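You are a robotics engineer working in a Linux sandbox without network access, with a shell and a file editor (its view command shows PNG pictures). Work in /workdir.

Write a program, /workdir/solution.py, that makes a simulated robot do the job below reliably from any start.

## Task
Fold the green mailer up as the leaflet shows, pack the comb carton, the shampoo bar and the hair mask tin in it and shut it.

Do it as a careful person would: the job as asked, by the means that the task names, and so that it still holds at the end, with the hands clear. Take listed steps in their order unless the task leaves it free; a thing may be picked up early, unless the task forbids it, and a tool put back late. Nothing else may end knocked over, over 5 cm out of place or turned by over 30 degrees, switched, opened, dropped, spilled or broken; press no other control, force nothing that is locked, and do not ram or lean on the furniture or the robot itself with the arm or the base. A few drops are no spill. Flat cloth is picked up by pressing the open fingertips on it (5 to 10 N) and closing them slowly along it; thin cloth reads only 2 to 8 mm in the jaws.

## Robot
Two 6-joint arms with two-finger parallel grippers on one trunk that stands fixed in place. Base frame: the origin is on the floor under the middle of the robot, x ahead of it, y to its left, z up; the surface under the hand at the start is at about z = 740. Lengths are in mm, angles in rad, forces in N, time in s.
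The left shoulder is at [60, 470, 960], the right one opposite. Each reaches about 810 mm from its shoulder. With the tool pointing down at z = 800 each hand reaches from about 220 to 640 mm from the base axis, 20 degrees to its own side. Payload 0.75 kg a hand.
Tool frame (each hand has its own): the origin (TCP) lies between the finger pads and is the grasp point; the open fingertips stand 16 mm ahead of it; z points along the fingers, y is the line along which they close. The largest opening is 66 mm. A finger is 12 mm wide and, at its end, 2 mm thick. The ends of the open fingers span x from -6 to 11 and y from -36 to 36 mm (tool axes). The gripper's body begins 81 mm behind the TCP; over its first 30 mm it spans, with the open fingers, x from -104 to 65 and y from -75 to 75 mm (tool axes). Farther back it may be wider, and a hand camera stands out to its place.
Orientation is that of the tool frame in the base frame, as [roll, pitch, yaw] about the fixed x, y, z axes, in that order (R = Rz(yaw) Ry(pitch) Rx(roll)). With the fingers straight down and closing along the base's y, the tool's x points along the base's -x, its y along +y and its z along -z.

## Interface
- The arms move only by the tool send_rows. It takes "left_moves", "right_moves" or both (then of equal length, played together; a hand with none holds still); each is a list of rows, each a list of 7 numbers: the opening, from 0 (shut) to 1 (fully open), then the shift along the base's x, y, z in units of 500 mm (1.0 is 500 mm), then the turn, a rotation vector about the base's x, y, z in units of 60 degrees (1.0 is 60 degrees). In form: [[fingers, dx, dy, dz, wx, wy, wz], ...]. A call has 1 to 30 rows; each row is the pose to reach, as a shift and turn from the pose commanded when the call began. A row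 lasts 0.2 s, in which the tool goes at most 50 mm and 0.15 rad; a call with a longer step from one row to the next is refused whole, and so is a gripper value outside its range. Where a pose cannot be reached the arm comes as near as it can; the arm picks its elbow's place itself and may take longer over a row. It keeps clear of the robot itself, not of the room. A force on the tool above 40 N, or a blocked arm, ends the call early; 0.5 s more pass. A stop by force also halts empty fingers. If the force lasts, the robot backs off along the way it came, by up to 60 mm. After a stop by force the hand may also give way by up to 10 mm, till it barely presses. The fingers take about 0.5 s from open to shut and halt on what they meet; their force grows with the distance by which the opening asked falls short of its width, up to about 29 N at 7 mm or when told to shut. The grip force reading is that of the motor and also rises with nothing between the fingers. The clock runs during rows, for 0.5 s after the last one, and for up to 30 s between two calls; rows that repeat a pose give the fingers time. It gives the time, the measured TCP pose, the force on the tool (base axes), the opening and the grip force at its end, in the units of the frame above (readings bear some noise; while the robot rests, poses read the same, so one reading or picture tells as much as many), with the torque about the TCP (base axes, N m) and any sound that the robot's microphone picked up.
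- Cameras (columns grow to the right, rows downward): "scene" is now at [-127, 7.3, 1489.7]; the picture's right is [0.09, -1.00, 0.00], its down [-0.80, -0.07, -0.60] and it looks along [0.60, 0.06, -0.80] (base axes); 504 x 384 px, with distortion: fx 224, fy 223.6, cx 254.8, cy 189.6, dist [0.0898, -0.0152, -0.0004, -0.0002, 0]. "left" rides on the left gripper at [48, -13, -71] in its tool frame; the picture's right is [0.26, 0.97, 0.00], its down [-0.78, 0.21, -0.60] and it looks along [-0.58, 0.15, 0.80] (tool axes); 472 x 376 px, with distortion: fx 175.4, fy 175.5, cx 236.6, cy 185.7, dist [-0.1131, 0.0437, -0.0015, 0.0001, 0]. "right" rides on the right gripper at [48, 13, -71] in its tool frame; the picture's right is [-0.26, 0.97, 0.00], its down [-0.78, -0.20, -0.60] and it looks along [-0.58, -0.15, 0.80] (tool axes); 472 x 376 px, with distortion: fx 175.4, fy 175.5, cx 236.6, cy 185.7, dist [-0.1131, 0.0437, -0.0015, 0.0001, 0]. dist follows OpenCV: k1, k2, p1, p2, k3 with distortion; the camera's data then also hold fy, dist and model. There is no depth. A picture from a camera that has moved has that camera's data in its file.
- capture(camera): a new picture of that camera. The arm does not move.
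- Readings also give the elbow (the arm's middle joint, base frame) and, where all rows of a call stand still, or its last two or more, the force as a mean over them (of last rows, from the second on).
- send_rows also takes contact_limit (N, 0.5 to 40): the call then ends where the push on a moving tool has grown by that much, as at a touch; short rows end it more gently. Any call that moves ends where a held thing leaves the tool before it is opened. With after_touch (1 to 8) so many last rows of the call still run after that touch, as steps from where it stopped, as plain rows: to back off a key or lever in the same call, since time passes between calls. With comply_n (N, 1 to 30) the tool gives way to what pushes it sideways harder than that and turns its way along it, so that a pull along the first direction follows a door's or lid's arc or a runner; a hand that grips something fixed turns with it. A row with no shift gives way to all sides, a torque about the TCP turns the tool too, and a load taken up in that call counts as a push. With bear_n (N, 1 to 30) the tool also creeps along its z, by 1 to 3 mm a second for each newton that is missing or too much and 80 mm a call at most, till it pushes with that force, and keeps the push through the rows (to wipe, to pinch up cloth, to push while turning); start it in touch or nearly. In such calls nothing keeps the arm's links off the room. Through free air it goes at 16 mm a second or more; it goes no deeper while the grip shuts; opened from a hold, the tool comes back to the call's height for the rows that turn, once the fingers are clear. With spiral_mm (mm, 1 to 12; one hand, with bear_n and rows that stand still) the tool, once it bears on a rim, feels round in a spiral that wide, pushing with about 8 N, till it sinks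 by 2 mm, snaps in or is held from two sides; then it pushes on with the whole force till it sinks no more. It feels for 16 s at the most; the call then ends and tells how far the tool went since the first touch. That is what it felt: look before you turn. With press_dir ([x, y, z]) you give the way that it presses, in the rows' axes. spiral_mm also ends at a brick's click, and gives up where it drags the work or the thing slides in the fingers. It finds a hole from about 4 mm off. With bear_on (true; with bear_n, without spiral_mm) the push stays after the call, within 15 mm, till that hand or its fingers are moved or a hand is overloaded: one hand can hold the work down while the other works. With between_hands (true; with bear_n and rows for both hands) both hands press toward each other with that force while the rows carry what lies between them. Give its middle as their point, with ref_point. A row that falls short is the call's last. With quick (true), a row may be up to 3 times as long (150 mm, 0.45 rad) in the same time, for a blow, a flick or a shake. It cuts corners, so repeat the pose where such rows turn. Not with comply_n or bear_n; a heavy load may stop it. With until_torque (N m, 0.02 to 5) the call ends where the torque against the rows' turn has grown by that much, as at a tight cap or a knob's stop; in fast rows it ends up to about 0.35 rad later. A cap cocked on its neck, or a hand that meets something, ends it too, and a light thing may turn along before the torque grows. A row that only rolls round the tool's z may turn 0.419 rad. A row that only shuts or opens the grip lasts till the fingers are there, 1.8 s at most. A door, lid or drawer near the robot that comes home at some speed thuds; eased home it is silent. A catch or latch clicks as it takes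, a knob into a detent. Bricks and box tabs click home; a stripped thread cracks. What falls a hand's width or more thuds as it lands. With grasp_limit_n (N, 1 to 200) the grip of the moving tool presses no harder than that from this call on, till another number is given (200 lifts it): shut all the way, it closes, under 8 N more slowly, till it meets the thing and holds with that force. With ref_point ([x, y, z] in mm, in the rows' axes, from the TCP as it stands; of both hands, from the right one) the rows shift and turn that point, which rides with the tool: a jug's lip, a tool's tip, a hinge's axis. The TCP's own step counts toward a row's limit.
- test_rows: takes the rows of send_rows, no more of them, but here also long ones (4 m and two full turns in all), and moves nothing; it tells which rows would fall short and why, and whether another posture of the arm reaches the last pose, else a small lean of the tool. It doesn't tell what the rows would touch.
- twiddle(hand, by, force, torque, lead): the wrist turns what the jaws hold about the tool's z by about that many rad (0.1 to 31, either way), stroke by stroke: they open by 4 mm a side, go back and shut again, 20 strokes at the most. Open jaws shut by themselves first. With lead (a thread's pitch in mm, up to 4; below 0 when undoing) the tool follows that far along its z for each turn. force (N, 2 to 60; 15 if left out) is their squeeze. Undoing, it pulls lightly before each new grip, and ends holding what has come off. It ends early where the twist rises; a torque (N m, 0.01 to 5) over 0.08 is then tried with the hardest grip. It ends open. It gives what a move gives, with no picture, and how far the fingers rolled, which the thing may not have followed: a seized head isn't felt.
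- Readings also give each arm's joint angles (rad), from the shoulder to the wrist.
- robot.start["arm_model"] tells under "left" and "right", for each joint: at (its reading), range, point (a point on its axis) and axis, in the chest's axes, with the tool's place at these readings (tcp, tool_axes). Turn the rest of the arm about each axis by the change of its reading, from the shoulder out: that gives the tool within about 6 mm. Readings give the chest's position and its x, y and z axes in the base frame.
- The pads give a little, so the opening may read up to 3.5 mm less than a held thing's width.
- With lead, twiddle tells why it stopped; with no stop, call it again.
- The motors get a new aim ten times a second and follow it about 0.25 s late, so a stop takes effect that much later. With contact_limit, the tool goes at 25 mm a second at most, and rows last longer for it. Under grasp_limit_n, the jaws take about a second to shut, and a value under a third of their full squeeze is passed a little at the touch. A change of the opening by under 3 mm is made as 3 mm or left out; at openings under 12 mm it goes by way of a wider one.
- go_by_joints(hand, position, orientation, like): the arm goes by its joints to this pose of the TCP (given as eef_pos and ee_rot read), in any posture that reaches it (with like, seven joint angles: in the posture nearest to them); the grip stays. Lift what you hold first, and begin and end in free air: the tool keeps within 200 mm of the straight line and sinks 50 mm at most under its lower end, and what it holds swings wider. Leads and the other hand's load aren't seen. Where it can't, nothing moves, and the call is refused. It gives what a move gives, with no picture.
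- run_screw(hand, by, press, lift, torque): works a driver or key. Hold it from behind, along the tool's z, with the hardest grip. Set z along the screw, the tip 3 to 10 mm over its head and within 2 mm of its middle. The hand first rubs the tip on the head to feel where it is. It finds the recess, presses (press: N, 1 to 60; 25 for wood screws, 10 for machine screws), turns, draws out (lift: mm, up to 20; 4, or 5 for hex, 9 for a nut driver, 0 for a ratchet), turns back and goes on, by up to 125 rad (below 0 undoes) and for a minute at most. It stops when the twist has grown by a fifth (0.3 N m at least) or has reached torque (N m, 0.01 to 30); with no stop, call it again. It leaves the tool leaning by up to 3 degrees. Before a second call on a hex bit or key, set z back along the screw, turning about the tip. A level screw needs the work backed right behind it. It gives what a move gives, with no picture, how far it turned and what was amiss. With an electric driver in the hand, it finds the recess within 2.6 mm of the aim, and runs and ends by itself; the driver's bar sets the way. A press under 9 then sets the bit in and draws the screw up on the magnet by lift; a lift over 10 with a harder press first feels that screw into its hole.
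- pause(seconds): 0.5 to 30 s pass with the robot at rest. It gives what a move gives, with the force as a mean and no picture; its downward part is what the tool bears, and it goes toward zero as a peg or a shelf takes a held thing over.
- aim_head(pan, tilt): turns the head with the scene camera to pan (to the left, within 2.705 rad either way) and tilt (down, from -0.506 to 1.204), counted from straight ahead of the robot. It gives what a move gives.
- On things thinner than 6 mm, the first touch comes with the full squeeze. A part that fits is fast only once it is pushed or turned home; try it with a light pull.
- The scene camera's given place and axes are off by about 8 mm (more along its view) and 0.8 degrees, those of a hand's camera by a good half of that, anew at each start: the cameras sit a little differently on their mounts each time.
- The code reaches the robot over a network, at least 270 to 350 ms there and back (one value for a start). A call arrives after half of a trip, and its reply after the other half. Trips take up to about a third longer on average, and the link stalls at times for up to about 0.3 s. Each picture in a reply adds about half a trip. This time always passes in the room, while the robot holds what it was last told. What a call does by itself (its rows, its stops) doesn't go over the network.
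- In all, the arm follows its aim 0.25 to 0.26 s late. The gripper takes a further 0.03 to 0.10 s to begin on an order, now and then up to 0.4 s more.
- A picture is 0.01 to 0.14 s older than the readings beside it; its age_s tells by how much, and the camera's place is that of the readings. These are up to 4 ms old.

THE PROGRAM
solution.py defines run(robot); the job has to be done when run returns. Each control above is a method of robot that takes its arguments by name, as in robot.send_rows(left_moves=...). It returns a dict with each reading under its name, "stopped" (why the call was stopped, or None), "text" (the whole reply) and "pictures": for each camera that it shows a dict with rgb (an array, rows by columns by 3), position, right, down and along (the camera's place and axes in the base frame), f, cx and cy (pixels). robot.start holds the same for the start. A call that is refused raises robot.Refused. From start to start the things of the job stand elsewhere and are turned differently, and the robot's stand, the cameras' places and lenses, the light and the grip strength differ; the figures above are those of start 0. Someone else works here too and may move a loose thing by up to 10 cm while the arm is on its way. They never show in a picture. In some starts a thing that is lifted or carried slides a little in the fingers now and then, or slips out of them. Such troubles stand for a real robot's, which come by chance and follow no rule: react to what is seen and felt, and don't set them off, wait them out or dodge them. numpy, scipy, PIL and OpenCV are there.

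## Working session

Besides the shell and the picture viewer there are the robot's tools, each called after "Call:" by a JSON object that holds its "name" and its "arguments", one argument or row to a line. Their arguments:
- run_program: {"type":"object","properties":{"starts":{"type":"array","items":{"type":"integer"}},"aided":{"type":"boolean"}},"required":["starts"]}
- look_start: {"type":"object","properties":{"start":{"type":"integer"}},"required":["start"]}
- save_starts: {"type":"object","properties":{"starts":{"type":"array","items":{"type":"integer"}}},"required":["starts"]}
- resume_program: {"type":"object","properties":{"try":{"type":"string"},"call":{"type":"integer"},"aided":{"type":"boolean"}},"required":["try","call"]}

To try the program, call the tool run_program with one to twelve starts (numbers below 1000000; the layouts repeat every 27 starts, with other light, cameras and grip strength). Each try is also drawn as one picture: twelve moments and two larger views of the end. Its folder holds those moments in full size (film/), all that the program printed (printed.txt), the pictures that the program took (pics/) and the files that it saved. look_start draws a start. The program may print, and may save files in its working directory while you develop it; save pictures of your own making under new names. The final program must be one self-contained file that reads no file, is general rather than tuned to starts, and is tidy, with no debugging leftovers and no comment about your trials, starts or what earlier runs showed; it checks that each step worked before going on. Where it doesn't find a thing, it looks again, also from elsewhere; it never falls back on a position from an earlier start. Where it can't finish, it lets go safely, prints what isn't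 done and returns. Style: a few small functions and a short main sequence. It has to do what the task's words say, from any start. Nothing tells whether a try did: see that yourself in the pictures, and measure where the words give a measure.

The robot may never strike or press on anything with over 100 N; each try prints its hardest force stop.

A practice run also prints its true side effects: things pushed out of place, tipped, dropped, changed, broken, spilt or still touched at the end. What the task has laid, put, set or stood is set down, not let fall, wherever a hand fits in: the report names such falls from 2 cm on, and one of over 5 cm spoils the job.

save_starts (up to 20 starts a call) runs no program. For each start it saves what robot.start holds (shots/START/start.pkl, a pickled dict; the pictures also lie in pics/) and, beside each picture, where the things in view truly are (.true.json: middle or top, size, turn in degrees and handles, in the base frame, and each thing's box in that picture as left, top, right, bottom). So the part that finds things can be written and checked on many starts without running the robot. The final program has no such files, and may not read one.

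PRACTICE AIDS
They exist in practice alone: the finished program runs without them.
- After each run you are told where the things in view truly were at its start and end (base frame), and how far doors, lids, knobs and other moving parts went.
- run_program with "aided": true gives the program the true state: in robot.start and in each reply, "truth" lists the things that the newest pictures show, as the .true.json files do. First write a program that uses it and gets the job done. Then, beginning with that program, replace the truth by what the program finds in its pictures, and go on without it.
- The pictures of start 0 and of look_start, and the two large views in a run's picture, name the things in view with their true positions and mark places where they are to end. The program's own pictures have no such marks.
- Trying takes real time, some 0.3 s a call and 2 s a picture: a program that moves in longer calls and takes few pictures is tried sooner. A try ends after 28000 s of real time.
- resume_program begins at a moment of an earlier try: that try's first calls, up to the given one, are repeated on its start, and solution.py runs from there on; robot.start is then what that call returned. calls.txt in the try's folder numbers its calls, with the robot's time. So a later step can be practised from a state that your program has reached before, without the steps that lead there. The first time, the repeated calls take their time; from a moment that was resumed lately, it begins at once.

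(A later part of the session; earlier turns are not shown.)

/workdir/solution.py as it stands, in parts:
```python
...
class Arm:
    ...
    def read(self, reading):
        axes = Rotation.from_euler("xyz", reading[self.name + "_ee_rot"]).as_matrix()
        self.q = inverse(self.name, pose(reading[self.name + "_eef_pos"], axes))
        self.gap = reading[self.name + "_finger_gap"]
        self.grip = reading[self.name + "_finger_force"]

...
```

Call:
{"name": "run_program", "arguments": {
  "starts": [156,157,158,159,160,161,162,163],
  "aided": true
}}

```text
start 156: the program ran to its end; ended at 974 s after 316 calls; force stops 0; side effects: none; picture: runs/106_start156/film.png
truly, at the start (base frame, mm): green mailer middle [357.0, -160.0, 741.0], turned -104.0 degrees; comb carton middle [633.0, 69.0, 748.0], turned -169.0 degrees; green mailer inside top [361.0, -161.0, 743.0], turned -104.0 degrees; shampoo bar middle [480.0, 189.0, 750.0], turned -168.0 degrees; hair mask tin middle [510.0, 90.0, 749.0], turned -63.0 degrees; green mailer back wall middle [449.0, -183.0, 741.0], turned to -0.0 degrees (shut 90.0, open 0.0); green mailer left outer wall middle [388.0, -35.0, 741.0], turned to -0.0 degrees (shut 90.0, open 0.0); green mailer left back ear middle [475.0, -70.0, 741.0], turned to 0.0 degrees (shut 90.0, open 0.0); green mailer front wall middle [266.0, -138.0, 741.0], turned to 0.0 degrees (shut 90.0, open 0.0); green mailer left wall top middle [397.0, 3.0, 741.0], turned to 0.0 degrees (shut 90.0, open 0.0); green mailer right back ear middle [420.0, -296.0, 741.0], turned to 0.0 degrees (shut 90.0, open 0.0); green mailer right outer wall middle [326.0, -286.0, 741.0], turned to -0.0 degrees (shut 90.0, open 0.0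); green mailer left front ear middle [295.0, -25.0, 741.0], turned to -0.0 degrees (shut 90.0, open 0.0); green mailer lid middle [539.0, -205.0, 741.0], turned to -0.0 degrees (shut 90.0, open 0.0); green mailer left lid wing middle [565.0, -100.0, 741.0], turned to 0.0 degrees (shut 90.0, open 0.0); green mailer right front ear middle [239.0, -251.0, 741.0], turned to -0.0 degrees (shut 90.0, open 0.0)
truly, at the end (base frame, mm): green mailer right wall top middle [420.0, -103.0, 812.0], turned to 90.6 degrees (shut 90.0, open 0.0); green mailer right outer wall middle [421.0, -106.0, 777.0], turned to 89.6 degrees (shut 90.0, open 0.0); green mailer left wall top middle [413.0, 77.0, 813.0], turned to 89.6 degrees (shut 90.0, open 0.0); green mailer left outer wall middle [413.0, 81.0, 777.0], turned to 89.6 degrees (shut 90.0, open 0.0); green mailer left inner wall middle [413.0, 74.0, 778.0], turned to 89.8 degrees (shut 90.0, open 0.0); green mailer lid middle [417.0, -13.0, 810.0], turned to 91.2 degrees (shut 90.0, open 0.0); green mailer front wall middle [357.0, -15.0, 777.0], turned to 89.3 degrees (shut 90.0, open 0.0)
truly, parts that move: green mailer back wall turns from 90 (shut) to 0 (open) degrees: -0 at the start, -0.6 to 92.3 on the way, 91.1 at the end; green mailer left outer wall turns from 90 (shut) to 0 (open) degrees: -0 at the start, -0 to 90.4 on the way, 89.6 at the end; green mailer left back ear turns from 90 (shut) to 0 (open) degrees: 0 at the start, 0 to 106.7 on the way, 89.5 at the end; green mailer front wall turns from 90 (shut) to 0 (open) degrees: 0 at the start, -0.1 to 159.5 on the way, 89.3 at the end; green mailer left wall top turns from 90 (shut) to 0 (open) degrees: 0 at the start, 0 to 98.3 on the way, 89.6 at the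 end; green mailer right back ear turns from 90 (shut) to 0 (open) degrees: 0 at the start, 0 to 161.6 on the way, 89.5 at the end; green mailer right outer wall turns from 90 (shut) to 0 (open) degrees: -0 at the start, -0 to 90.3 on the way, 89.6 at the end; green mailer left front ear turns from 90 (shut) to 0 (open) degrees: -0 at the start, -71.6 to 122.4 on the way, 89.5 at the end

start 157: the program ran to its end; ended at 946 s after 313 calls; force stops 0; side effects: none; picture: runs/106_start157/film.png
truly, at the start (base frame, mm): green mailer middle [311.0, -141.0, 741.0], turned -66.0 degrees; comb carton middle [583.0, 125.0, 748.0], turned 166.0 degrees; green mailer inside top [315.0, -139.0, 743.0], turned -66.0 degrees; shampoo bar middle [318.0, 187.0, 750.0], turned -94.0 degrees; hair mask tin middle [464.0, 178.0, 749.0], turned 67.0 degrees; green mailer back wall middle [398.0, -103.0, 741.0], turned to -0.0 degrees (shut 90.0, open 0.0); green mailer front wall middle [225.0, -179.0, 741.0], turned to 0.0 degrees (shut 90.0, open 0.0); green mailer left outer wall middle [260.0, -23.0, 741.0], turned to -0.0 degrees (shut 90.0, open 0.0); green mailer right outer wall middle [363.0, -259.0, 741.0], turned to -0.0 degrees (shut 90.0, open 0.0); green mailer left back ear middle [350.0, 3.0, 741.0], turned to 0.0 degrees (shut 90.0, open 0.0); green mailer right back ear middle [443.0, -210.0, 741.0], turned to 0.0 degrees (shut 90.0, open 0.0); green mailer left front ear middle [179.0, -72.0, 741.0], turned to -0.0 degrees (shut 90.0, open 0.0); green mailer right front ear middle [272.0, -285.0, 741.0], turned to -0.0 degrees (shut 90.0, open 0.0); green mailer left wall top middle [244.0, 13.0, 741.0], turned to 0.0 degrees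 (shut 90.0, open 0.0); green mailer lid middle [483.0, -66.0, 741.0], turned to -0.0 degrees (shut 90.0, open 0.0); green mailer right wall top middle [378.0, -295.0, 741.0], turned to 0.0 degrees (shut 90.0, open 0.0)
truly, at the end (base frame, mm): green mailer right wall top middle [409.0, -104.0, 813.0], turned to 90.0 degrees (shut 90.0, open 0.0); green mailer right outer wall middle [409.0, -107.0, 777.0], turned to 89.6 degrees (shut 90.0, open 0.0); green mailer left wall top middle [403.0, 76.0, 813.0], turned to 87.9 degrees (shut 90.0, open 0.0); green mailer left outer wall middle [403.0, 79.0, 777.0], turned to 89.6 degrees (shut 90.0, open 0.0); green mailer left inner wall middle [403.0, 72.0, 778.0], turned to 91.5 degrees (shut 90.0, open 0.0); green mailer lid middle [406.0, -14.0, 810.0], turned to 91.2 degrees (shut 90.0, open 0.0); green mailer front wall middle [347.0, -16.0, 777.0], turned to 89.3 degrees (shut 90.0, open 0.0)
truly, parts that move: green mailer back wall turns from 90 (shut) to 0 (open) degrees: -0 at the start, -0.6 to 92.4 on the way, 91.1 at the end; green mailer front wall turns from 90 (shut) to 0 (open) degrees: 0 at the start, 0 to 156.3 on the way, 89.3 at the end; green mailer left outer wall turns from 90 (shut) to 0 (open) degrees: -0 at the start, -0 to 90.3 on the way, 89.6 at the end; green mailer right outer wall turns from 90 (shut) to 0 (open) degrees: -0 at the start, -0 to 90.3 on the way, 89.6 at the end; green mailer left back ear turns from 90 (shut) to 0 (open) degrees: 0 at the start, 0 to 102.6 on the way, 89.5 at the end; green mailer right back ear turns from 90 (shut) to 0 (open) degrees: 0 at the start, 0 to 160.9 on the way, 89.5 at the end; green mailer left front ear turns from 90 (shut) to 0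 (open) degrees: -0 at the start, -60 to 122.8 on the way, 89.5 at the end; green mailer right front ear turns from 90 (shut) to 0 (open) degrees: -0 at the start, -60 to 128.5 on the way, 89.5 at the end

start 158: the program ran to its end; ended at 998 s after 319 calls; force stops 0; side effects: none; picture: runs/106_start158/film.png
truly, at the start (base frame, mm): green mailer middle [327.0, -110.0, 741.0], turned -129.0 degrees; comb carton middle [571.0, 154.0, 748.0], turned -85.0 degrees; green mailer inside top [330.0, -113.0, 743.0], turned -129.0 degrees; shampoo bar middle [420.0, 163.0, 750.0], turned 152.0 degrees; hair mask tin middle [317.0, 179.0, 749.0], turned -165.0 degrees; green mailer front wall middle [254.0, -51.0, 741.0], turned to 0.0 degrees (shut 90.0, open 0.0); green mailer left inner wall middle [457.0, 50.0, 741.0], turned to 0.0 degrees (shut 90.0, open 0.0); green mailer right front ear middle [181.0, -141.0, 741.0], turned to -0.0 degrees (shut 90.0, open 0.0); green mailer right outer wall middle [245.0, -210.0, 741.0], turned to -0.0 degrees (shut 90.0, open 0.0); green mailer left wall top middle [433.0, 20.0, 741.0], turned to 0.0 degrees (shut 90.0, open 0.0); green mailer left front ear middle [328.0, 39.0, 741.0], turned to -0.0 degrees (shut 90.0, open 0.0); green mailer back wall middle [400.0, -170.0, 741.0], turned to -0.0 degrees (shut 90.0, open 0.0); green mailer left outer wall middle [408.0, -10.0, 741.0], turned to -0.0 degrees (shut 90.0, open 0.0); green mailer right wall top middle [221.0, -240.0, 741.0], turned to 0.0 degrees (shut 90.0, open 0.0); green mailer right back ear middle [325.0, -259.0, 741.0], turned to 0.0 degrees (shut 90.0, open 0.0); green mailer left back ear middle [472.0, -79.0, 741.0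], turned to 0.0 degrees (shut 90.0, open 0.0)
truly, at the end (base frame, mm): green mailer right wall top middle [414.0, -111.0, 813.0], turned to 90.4 degrees (shut 90.0, open 0.0); green mailer right outer wall middle [414.0, -115.0, 777.0], turned to 89.6 degrees (shut 90.0, open 0.0); green mailer left wall top middle [412.0, 69.0, 813.0], turned to 89.8 degrees (shut 90.0, open 0.0); green mailer left outer wall middle [412.0, 72.0, 777.0], turned to 89.6 degrees (shut 90.0, open 0.0); green mailer lid middle [413.0, -21.0, 810.0], turned to 91.3 degrees (shut 90.0, open 0.0); green mailer front wall middle [353.0, -22.0, 777.0], turned to 89.3 degrees (shut 90.0, open 0.0)
truly, parts that move: green mailer front wall turns from 90 (shut) to 0 (open) degrees: 0 at the start, 0 to 160.2 on the way, 89.3 at the end; green mailer left inner wall turns from 90 (shut) to 0 (open) degrees: 0 at the start, 0 to 109.5 on the way, 89.6 at the end; green mailer right front ear turns from 90 (shut) to 0 (open) degrees: -0 at the start, -73.9 to 124.7 on the way, 89.5 at the end; green mailer right outer wall turns from 90 (shut) to 0 (open) degrees: -0 at the start, -0 to 90.3 on the way, 89.6 at the end; green mailer left wall top turns from 90 (shut) to 0 (open) degrees: 0 at the start, 0 to 98.4 on the way, 89.8 at the end; green mailer left front ear turns from 90 (shut) to 0 (open) degrees: -0 at the start, -73.9 to 126 on the way, 89.5 at the end; green mailer back wall turns from 90 (shut) to 0 (open) degrees: -0 at the start, -0.4 to 92.3 on the way, 91 at the end; green mailer left outer wall turns from 90 (shut) to 0 (open) degrees: -0 at the start, -0 to 90.4 on the way, 89.6 at the end

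start 159: the program ran to its end; ended at 917 s after 295 calls; force stops 0; side effects: none; picture: runs/106_start159/film.png
truly, at the start (base frame, mm): green mailer middle [289.0, -205.0, 741.0], turned -113.0 degrees; comb carton middle [524.0, -18.0, 748.0], turned -133.0 degrees; green mailer inside top [292.0, -206.0, 743.0], turned -113.0 degrees; shampoo bar middle [303.0, 149.0, 750.0], turned -119.0 degrees; hair mask tin middle [417.0, 211.0, 749.0], turned 123.0 degrees; green mailer lid middle [462.0, -277.0, 741.0], turned to -0.0 degrees (shut 90.0, open 0.0); green mailer right lid wing middle [420.0, -377.0, 741.0], turned to 0.0 degrees (shut 90.0, open 0.0); green mailer left inner wall middle [368.0, -14.0, 741.0], turned to 0.0 degrees (shut 90.0, open 0.0); green mailer tuck flap middle [544.0, -311.0, 741.0], turned to -0.0 degrees (shut 90.0, open 0.0); green mailer back wall middle [376.0, -241.0, 741.0], turned to -0.0 degrees (shut 90.0, open 0.0); green mailer right back ear middle [330.0, -348.0, 741.0], turned to 0.0 degrees (shut 90.0, open 0.0); green mailer left wall top middle [353.0, -50.0, 741.0], turned to 0.0 degrees (shut 90.0, open 0.0); green mailer left lid wing middle [503.0, -176.0, 741.0], turned to 0.0 degrees (shut 90.0, open 0.0); green mailer left back ear middle [419.0, -133.0, 741.0], turned to 0.0 degrees (shut 90.0, open 0.0); green mailer left outer wall middle [338.0, -86.0, 741.0], turned to -0.0 degrees (shut 90.0, open 0.0); green mailer right outer wall middle [239.0, -324.0, 741.0], turned to -0.0 degrees (shut 90.0, open 0.0)
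truly, at the end (base frame, mm): green mailer right wall top middle [419.0, -106.0, 813.0], turned to 90.1 degrees (shut 90.0, open 0.0); green mailer right outer wall middle [419.0, -109.0, 777.0], turned to 89.6 degrees (shut 90.0, open 0.0); green mailer left wall top middle [415.0, 75.0, 813.0], turned to 89.5 degrees (shut 90.0, open 0.0); green mailer left outer wall middle [415.0, 78.0, 777.0], turned to 89.6 degrees (shut 90.0, open 0.0); green mailer lid middle [417.0, -16.0, 810.0], turned to 91.2 degrees (shut 90.0, open 0.0); green mailer front wall middle [357.0, -17.0, 777.0], turned to 89.3 degrees (shut 90.0, open 0.0); mailer leaflet middle [732.0, -176.0, 873.0], turned -92.0 degrees
truly, parts that move: green mailer lid turns from 90 (shut) to 0 (open) degrees: -0 at the start, -3.5 to 91.2 on the way, 91.2 at the end; green mailer right lid wing turns from 90 (shut) to 0 (open) degrees: 0 at the start, 0 to 172 on the way, 98.9 at the end; green mailer left inner wall turns from 90 (shut) to 0 (open) degrees: 0 at the start, 0 to 109.7 on the way, 90 at the end; green mailer tuck flap turns from 90 (shut) to 0 (open) degrees: -0 at the start, -0.2 to 117.9 on the way, 88.4 at the end; green mailer back wall turns from 90 (shut) to 0 (open) degrees: -0 at the start, -0.5 to 92.4 on the way, 91.1 at the end; green mailer right back ear turns from 90 (shut) to 0 (open) degrees: 0 at the start, 0 to 160.9 on the way, 89.5 at the end; green mailer left wall top turns from 90 (shut) to 0 (open) degrees: 0 at the start, 0 to 97.9 on the way, 89.5 at the end; green mailer left lid wing turns from 90 (shut) to 0 (open) degrees: 0 at the start, 0 to 172 on the way, 98.5 at the end

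start 160: the program ran to its end; ended at 951 s after 309 calls; force stops 0; side effects: none; picture: runs/106_start160/film.png
truly, at the start (base frame, mm): green mailer middle [377.0, -151.0, 741.0], turned -114.0 degrees; comb carton middle [520.0, 200.0, 748.0], turned 15.0 degrees; green mailer inside top [381.0, -152.0, 743.0], turned -114.0 degrees; shampoo bar middle [487.0, 109.0, 750.0], turned 158.0 degrees; hair mask tin middle [363.0, 149.0, 749.0], turned 63.0 degrees; green mailer front wall middle [291.0, -113.0, 741.0], turned to 0.0 degrees (shut 90.0, open 0.0); green mailer left front ear middle [339.0, -7.0, 741.0], turned to -0.0 degrees (shut 90.0, open 0.0); green mailer right front ear middle [245.0, -220.0, 741.0], turned to -0.0 degrees (shut 90.0, open 0.0); green mailer left outer wall middle [429.0, -32.0, 741.0], turned to -0.0 degrees (shut 90.0, open 0.0); green mailer left inner wall middle [460.0, 38.0, 741.0], turned to 0.0 degrees (shut 90.0, open 0.0); green mailer right outer wall middle [325.0, -269.0, 741.0], turned to -0.0 degrees (shut 90.0, open 0.0); green mailer left wall top middle [445.0, 3.0, 741.0], turned to 0.0 degrees (shut 90.0, open 0.0); green mailer back wall middle [464.0, -188.0, 741.0], turned to -0.0 degrees (shut 90.0, open 0.0); green mailer right wall top middle [310.0, -304.0, 741.0], turned to 0.0 degrees (shut 90.0, open 0.0); green mailer left back ear middle [509.0, -81.0, 741.0], turned to 0.0 degrees (shut 90.0, open 0.0); green mailer right back ear middle [416.0, -294.0, 741.0], turned to 0.0 degrees (shut 90.0, open 0.0)
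truly, at the end (base frame, mm): green mailer right wall top middle [432.0, -107.0, 812.0], turned to 90.6 degrees (shut 90.0, open 0.0); green mailer right outer wall middle [432.0, -111.0, 777.0], turned to 89.6 degrees (shut 90.0, open 0.0); green mailer right inner wall middle [432.0, -104.0, 777.0], turned to 88.9 degrees (shut 90.0, open 0.0); green mailer left wall top middle [417.0, 72.0, 812.0], turned to 90.6 degrees (shut 90.0, open 0.0); green mailer left outer wall middle [416.0, 76.0, 777.0], turned to 89.6 degrees (shut 90.0, open 0.0); green mailer left inner wall middle [417.0, 69.0, 777.0], turned to 88.9 degrees (shut 90.0, open 0.0); green mailer lid middle [425.0, -17.0, 810.0], turned to 91.2 degrees (shut 90.0, open 0.0); green mailer front wall middle [365.0, -23.0, 777.0], turned to 89.3 degrees (shut 90.0, open 0.0)
truly, parts that move: green mailer front wall turns from 90 (shut) to 0 (open) degrees: 0 at the start, 0 to 159.1 on the way, 89.3 at the end; green mailer left front ear turns from 90 (shut) to 0 (open) degrees: -0 at the start, -70.4 to 127.5 on the way, 89.5 at the end; green mailer right front ear turns from 90 (shut) to 0 (open) degrees: -0 at the start, -70.4 to 123 on the way, 89.5 at the end; green mailer left outer wall turns from 90 (shut) to 0 (open) degrees: -0 at the start, -0 to 90.3 on the way, 89.6 at the end; green mailer left inner wall turns from 90 (shut) to 0 (open) degrees: 0 at the start, 0 to 106.9 on the way, 88.9 at the end; green mailer right outer wall turns from 90 (shut) to 0 (open) degrees: -0 at the start, -0.1 to 90.4 on the way, 89.6 at the end; green mailer left wall top turns from 90 (shut) to 0 (open) degrees: 0 at the start, 0 to 97.9 on the way, 90.6 at the end; green mailer back wall turns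 from 90 (shut) to 0 (open) degrees: -0 at the start, -0.5 to 92.3 on the way, 91.1 at the end

start 161: the program ran to its end; ended at 947 s after 307 calls; force stops 0; side effects: none; picture: runs/106_start161/film.png
truly, at the start (base frame, mm): green mailer middle [363.0, -148.0, 741.0], turned -111.0 degrees; comb carton middle [565.0, 137.0, 748.0], turned 129.0 degrees; green mailer inside top [367.0, -150.0, 743.0], turned -111.0 degrees; shampoo bar middle [353.0, 166.0, 750.0], turned -88.0 degrees; hair mask tin middle [454.0, 182.0, 749.0], turned 131.0 degrees; green mailer front wall middle [275.0, -114.0, 741.0], turned to 0.0 degrees (shut 90.0, open 0.0); green mailer right front ear middle [234.0, -223.0, 741.0], turned to -0.0 degrees (shut 90.0, open 0.0); green mailer right outer wall middle [316.0, -268.0, 741.0], turned to -0.0 degrees (shut 90.0, open 0.0); green mailer back wall middle [451.0, -183.0, 741.0], turned to -0.0 degrees (shut 90.0, open 0.0); green mailer left front ear middle [319.0, -6.0, 741.0], turned to -0.0 degrees (shut 90.0, open 0.0); green mailer left inner wall middle [438.0, 44.0, 741.0], turned to 0.0 degrees (shut 90.0, open 0.0); green mailer left outer wall middle [410.0, -28.0, 741.0], turned to -0.0 degrees (shut 90.0, open 0.0); green mailer right wall top middle [302.0, -305.0, 741.0], turned to 0.0 degrees (shut 90.0, open 0.0); green mailer left wall top middle [424.0, 8.0, 741.0], turned to 0.0 degrees (shut 90.0, open 0.0); green mailer right back ear middle [407.0, -291.0, 741.0], turned to 0.0 degrees (shut 90.0, open 0.0); green mailer left back ear middle [492.0, -74.0, 741.0], turned to 0.0 degrees (shut 90.0, open 0.0)
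truly, at the end (base frame, mm): green mailer right wall top middle [422.0, -104.0, 813.0], turned to 89.3 degrees (shut 90.0, open 0.0); green mailer left wall top middle [411.0, 76.0, 813.0], turned to 90.3 degrees (shut 90.0, open 0.0); green mailer right outer wall middle [422.0, -107.0, 777.0], turned to 89.6 degrees (shut 90.0, open 0.0); green mailer right inner wall middle [422.0, -100.0, 778.0], turned to 90.1 degrees (shut 90.0, open 0.0); green mailer left outer wall middle [411.0, 80.0, 777.0], turned to 89.6 degrees (shut 90.0, open 0.0); green mailer left inner wall middle [411.0, 72.0, 778.0], turned to 89.1 degrees (shut 90.0, open 0.0); green mailer lid middle [417.0, -14.0, 810.0], turned to 91.3 degrees (shut 90.0, open 0.0); green mailer front wall middle [357.0, -17.0, 777.0], turned to 89.3 degrees (shut 90.0, open 0.0)
truly, parts that move: green mailer front wall turns from 90 (shut) to 0 (open) degrees: 0 at the start, 0 to 159.2 on the way, 89.3 at the end; green mailer right front ear turns from 90 (shut) to 0 (open) degrees: -0 at the start, -70.6 to 122.9 on the way, 89.5 at the end; green mailer right outer wall turns from 90 (shut) to 0 (open) degrees: -0 at the start, -0.1 to 90.3 on the way, 89.6 at the end; green mailer back wall turns from 90 (shut) to 0 (open) degrees: -0 at the start, -0.6 to 92.3 on the way, 91 at the end; green mailer left front ear turns from 90 (shut) to 0 (open) degrees: -0 at the start, -70.6 to 127.3 on the way, 89.5 at the end; green mailer left inner wall turns from 90 (shut) to 0 (open) degrees: 0 at the start, 0 to 99.5 on the way, 89.1 at the end; green mailer left outer wall turns from 90 (shut) to 0 (open) degrees: -0 at the start, -0 to 90.3 on the way, 89.6 at the end; green mailer right wall top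 turns from 90 (shut) to 0 (open) degrees: 0 at the start, 0 to 96.7 on the way, 89.3 at the end

start 162: the program ran to its end; ended at 969 s after 306 calls; force stops 0; side effects: none; picture: runs/106_start162/film.png
truly, at the start (base frame, mm): green mailer middle [324.0, -136.0, 741.0], turned -124.0 degrees; comb carton middle [554.0, 147.0, 748.0], turned 94.0 degrees; green mailer inside top [327.0, -138.0, 743.0], turned -124.0 degrees; shampoo bar middle [281.0, 210.0, 750.0], turned -85.0 degrees; hair mask tin middle [388.0, 187.0, 749.0], turned 57.0 degrees; green mailer front wall middle [246.0, -82.0, 741.0], turned to 0.0 degrees (shut 90.0, open 0.0); green mailer back wall middle [402.0, -189.0, 741.0], turned to -0.0 degrees (shut 90.0, open 0.0); green mailer left outer wall middle [397.0, -29.0, 741.0], turned to -0.0 degrees (shut 90.0, open 0.0); green mailer left front ear middle [313.0, 13.0, 741.0], turned to -0.0 degrees (shut 90.0, open 0.0); green mailer left back ear middle [466.0, -92.0, 741.0], turned to 0.0 degrees (shut 90.0, open 0.0); green mailer right outer wall middle [251.0, -242.0, 741.0], turned to -0.0 degrees (shut 90.0, open 0.0); green mailer left wall top middle [419.0, 3.0, 741.0], turned to 0.0 degrees (shut 90.0, open 0.0); green mailer right front ear middle [181.0, -179.0, 741.0], turned to -0.0 degrees (shut 90.0, open 0.0); green mailer right back ear middle [335.0, -284.0, 741.0], turned to 0.0 degrees (shut 90.0, open 0.0); green mailer right wall top middle [229.0, -274.0, 741.0], turned to 0.0 degrees (shut 90.0, open 0.0); green mailer left inner wall middle [440.0, 34.0, 741.0], turned to 0.0 degrees (shut 90.0, open 0.0)
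truly, at the end (base frame, mm): green mailer right wall top middle [412.0, -104.0, 812.0], turned to 90.8 degrees (shut 90.0, open 0.0); green mailer left wall top middle [408.0, 76.0, 812.0], turned to 91.8 degrees (shut 90.0, open 0.0); green mailer right outer wall middle [412.0, -107.0, 777.0], turned to 89.6 degrees (shut 90.0, open 0.0); green mailer left outer wall middle [408.0, 80.0, 777.0], turned to 89.6 degrees (shut 90.0, open 0.0); green mailer lid middle [410.0, -14.0, 810.0], turned to 91.2 degrees (shut 90.0, open 0.0); green mailer front wall middle [351.0, -15.0, 777.0], turned to 89.3 degrees (shut 90.0, open 0.0)
truly, parts that move: green mailer front wall turns from 90 (shut) to 0 (open) degrees: 0 at the start, 0 to 159.7 on the way, 89.3 at the end; green mailer back wall turns from 90 (shut) to 0 (open) degrees: -0 at the start, -0.5 to 92.3 on the way, 91.1 at the end; green mailer left outer wall turns from 90 (shut) to 0 (open) degrees: -0 at the start, -0 to 90.3 on the way, 89.6 at the end; green mailer left front ear turns from 90 (shut) to 0 (open) degrees: -0 at the start, -72.2 to 125.9 on the way, 89.5 at the end; green mailer left back ear turns from 90 (shut) to 0 (open) degrees: 0 at the start, 0 to 107.9 on the way, 89.5 at the end; green mailer right outer wall turns from 90 (shut) to 0 (open) degrees: -0 at the start, -0 to 90.3 on the way, 89.6 at the end; green mailer left wall top turns from 90 (shut) to 0 (open) degrees: 0 at the start, 0 to 98.5 on the way, 91.8 at the end; green mailer right front ear turns from 90 (shut) to 0 (open) degrees: -0 at the start, -72.2 to 123.5 on the way, 89.5 at the end

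start 163: the program ran to its end; ended at 959 s after 315 calls; force stops 0; side effects: none; picture: runs/106_start163/film.png
truly, at the start (base frame, mm): green mailer middle [344.0, -108.0, 741.0], turned -99.0 degrees; comb carton middle [554.0, 131.0, 748.0], turned 8.0 degrees; green mailer inside top [348.0, -108.0, 743.0], turned -99.0 degrees; shampoo bar middle [320.0, 216.0, 750.0], turned -120.0 degrees; hair mask tin middle [486.0, 237.0, 749.0], turned -101.0 degrees; green mailer front wall middle [251.0, -93.0, 741.0], turned to 0.0 degrees (shut 90.0, open 0.0); green mailer right outer wall middle [324.0, -235.0, 741.0], turned to -0.0 degrees (shut 90.0, open 0.0); green mailer back wall middle [437.0, -122.0, 741.0], turned to -0.0 degrees (shut 90.0, open 0.0); green mailer right front ear middle [234.0, -208.0, 741.0], turned to -0.0 degrees (shut 90.0, open 0.0); green mailer right back ear middle [418.0, -237.0, 741.0], turned to 0.0 degrees (shut 90.0, open 0.0); green mailer right wall top middle [318.0, -273.0, 741.0], turned to 0.0 degrees (shut 90.0, open 0.0); green mailer left inner wall middle [376.0, 96.0, 741.0], turned to 0.0 degrees (shut 90.0, open 0.0); green mailer left outer wall middle [364.0, 20.0, 741.0], turned to -0.0 degrees (shut 90.0, open 0.0); green mailer left front ear middle [270.0, 22.0, 741.0], turned to -0.0 degrees (shut 90.0, open 0.0); green mailer right inner wall middle [312.0, -311.0, 741.0], turned to 0.0 degrees (shut 90.0, open 0.0); green mailer left wall top middle [370.0, 58.0, 741.0], turned to 0.0 degrees (shut 90.0, open 0.0)
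truly, at the end (base frame, mm): green mailer right wall top middle [422.0, -116.0, 812.0], turned to 91.1 degrees (shut 90.0, open 0.0); green mailer right outer wall middle [422.0, -119.0, 777.0], turned to 89.6 degrees (shut 90.0, open 0.0); green mailer right inner wall middle [422.0, -112.0, 777.0], turned to 88.3 degrees (shut 90.0, open 0.0); green mailer left wall top middle [420.0, 65.0, 812.0], turned to 90.5 degrees (shut 90.0, open 0.0); green mailer left outer wall middle [420.0, 68.0, 777.0], turned to 89.6 degrees (shut 90.0, open 0.0); green mailer left inner wall middle [420.0, 61.0, 777.0], turned to 88.9 degrees (shut 90.0, open 0.0); green mailer lid middle [421.0, -25.0, 810.0], turned to 91.2 degrees (shut 90.0, open 0.0); green mailer front wall middle [362.0, -26.0, 777.0], turned to 89.3 degrees (shut 90.0, open 0.0)
truly, parts that move: green mailer front wall turns from 90 (shut) to 0 (open) degrees: 0 at the start, 0 to 159.1 on the way, 89.3 at the end; green mailer right outer wall turns from 90 (shut) to 0 (open) degrees: -0 at the start, -0.1 to 90.3 on the way, 89.6 at the end; green mailer back wall turns from 90 (shut) to 0 (open) degrees: -0 at the start, -0.5 to 92.4 on the way, 91.1 at the end; green mailer right front ear turns from 90 (shut) to 0 (open) degrees: -0 at the start, -70.5 to 123.2 on the way, 89.5 at the end; green mailer right back ear turns from 90 (shut) to 0 (open) degrees: 0 at the start, 0 to 160.4 on the way, 89.5 at the end; green mailer right wall top turns from 90 (shut) to 0 (open) degrees: 0 at the start, 0 to 97.8 on the way, 91.1 at the end; green mailer left inner wall turns from 90 (shut) to 0 (open) degrees: 0 at the start, 0 to 108.3 on the way, 88.9 at the end; green mailer left outer wall turns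 from 90 (shut) to 0 (open) degrees: -0 at the start, -0 to 90.3 on the way, 89.6 at the end
```

```bash
cd /workdir; python3 an.py | grep -v "^ *$" | cut -c1-520
```

```text
106_start156 ph:_ ph:_ ph:19 rfw:72 rfw:92 fbe:100/89 fls:81/92 diw:88/68/_ {181 mv3 fit0.44 err2} ls:80/_ fbe:89/90 diw:_/82/69 ls:82/80 ps:82/80 ps:82/91 st:-1/62/98/99 comb[-1 -11 11] t0 sham[0 -2 29] t0 hair[-1 -5 48] t0 e:91/88/89/_/89/90/_/98 972s clicks ['173', '173', '220', '220'] 
106_start157 ph:_ ph:15 rfw:71 rfw:91 fbe:102/85 {150 mv1 fit0.49 err1} fls:81/89 M:curl_side/l/0.09 diw:85/65/_ {177 mv4 fit0.44 err2} ls:81/_ {180 mv1 fit0.49 err2} fbe:89/90 diw:_/81/68 ls:82/79 ps:82/79 ps:82/90 st:-1/63/98/98 comb[0 -8 11] t0 sham[0 -6 28] t0 hair[2 -4 47] t0 e:91/_/89/_/87/90/98/98 944s clicks ['170', '170', '219', '219'] 
106_start158 
  [81] comb carton NOT SEEN
  [82] comb carton NOT SEEN
   ph:_ ph:16 {123 mv2 fit0.87 err5} rfw:73 rfw:93 fbe:101/89 fls:81/92 {166 mv13 fit0.71 err1} diw:86/72/_ {184 mv6 fit0.42 err2} ls:80/_ fbe:89/88 diw:_/80/67 ls:80/80 ps:80/80 ps:80/90 st:-1/62/99/99 comb[0 -11 11] t0 sham[0 -7 29] t0 hair[0 -2 48] t0 e:91/88/89/_/89/90/_/98 997s clicks ['177', '177', '222', '222'] 
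106_start159 ph:_ ph:20 rfw:71 rfw:92 fbe:105/88 fls:81/89 diw:88/67/_ ls:80/_ fbe:89/90 diw:_/81/67 ls:81/80 ps:81/80 ps:81/90 st:-1/63/98/99 comb[0 -9 11] t0 sham[1 -4 29] t0 hair[-1 -4 48] t0 e:91/_/89/_/89/90/98/98 915s clicks ['155', '155', '201', '201'] 
106_start160 ph:_ ph:18 rfw:69 rfw:92 fbe:105/88 fls:81/90 diw:88/67/_ {172 mv2 fit0.44 err1} ls:80/_ fbe:89/91 diw:_/80/67 ls:80/80 ps:80/80 ps:80/91 st:-1/63/98/99 comb[0 -9 11] t0 sham[0 -3 29] t0 hair[0 -3 48] t0 e:91/88/89/_/90/90/_/98 949s clicks ['165', '165', '211', '211'] 
106_start161 
  [81] comb carton NOT SEEN
   ph:_ ph:20 rfw:69 rfw:92 fbe:104/87 fls:81/91 diw:86/64/_ ls:81/_ fbe:89/90 diw:_/82/70 ls:83/80 ps:83/80 ps:83/89 st:-1/63/98/99 comb[0 -9 11] t0 sham[0 -5 28] t0 hair[-1 -3 47] t0 e:91/_/89/_/90/89/98/98 945s clicks ['166', '166', '213', '213'] 
106_start162 ph:_ ph:18 rfw:70 rfw:93 fbe:101/89 fls:81/90 diw:87/68/_ ls:79/_ fbe:89/90 diw:_/81/66 ls:82/80 ps:82/80 ps:82/90 st:-1/62/99/99 comb[0 -8 11] t0 sham[-1 -7 29] t0 hair[0 -4 48] t0 e:91/_/89/_/91/90/98/99 967s clicks ['167', '167', '210', '210'] 
106_start163 ph:_ ph:19 rfw:73 rfw:92 fbe:105/88 fls:81/90 diw:87/65/_ {177 mv2 fit0.42 err2} ls:81/_ fbe:89/90 diw:_/83/66 ls:83/79 ps:83/79 ps:83/90 st:-1/63/99/98 comb[0 -11 11] t0 sham[-3 -1 29] t0 hair[-2 -4 48] t0 e:91/88/89/_/90/91/_/98 957s clicks ['170', '170', '215', '215'] 
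```

```bash
cd /workdir; cp -r src src_v8; cat src/*.py > solution.py; cp solution.py final_v2.py; awk 'length>120{print FILENAME": "FNR}' solution.py; wc solution.py; python3 - <<'E'
import ast,re,collections
s=open('/workdir/solution.py').read(); t=ast.parse(s)
names=collections.Counter(re.findall(r'[A-Za-z_]\w*',s))
for n in ast.walk(t):
    if isinstance(n,(ast.FunctionDef,ast.ClassDef)) and names[n.name]<2: print('unused',n.name)
    if isinstance(n,ast.Name) and isinstance(n.ctx,ast.Store) and names[n.id]<2: print('unused var',n.id)
d=collections.Counter(n.name for n in t.body if isinstance(n,(ast.FunctionDef,ast.ClassDef))); print([k for k,v in d.items() if v>1])
print([l for l in s.splitlines() if re.search(r'open\(|truth|pickle|print\(',l)])
E
grep -n "#" solution.py | grep -v "# ---" | cut -c1-170
```

```text
 1673  9729 73504 solution.py
unused __getitem__
[]
['        print("The mailer is folded, packed and shut.")', '        print(f"Stopped: {trouble}. Not done: {\', \'.join(name for name, _ in steps)}.")']
376:# The mailer's own frame: origin under the middle of its floor, x to its right, y to its lid.
660:# A good's own frame: origin under its middle, x along its length.
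664:# The least and most redness, yellowness and lightness, beside the table's wood.
716:# Views of the blank: point looked at (mailer's frame), distance, lean outwards, lean aside, roll.
953:# Card springs back, so each crease is bent well past its place. The right hand holds the mailer by HANDLE.
1088:# Pushing the left back ear in: its angle, the tip's height, and the tool's lean, heading and camera side.
```

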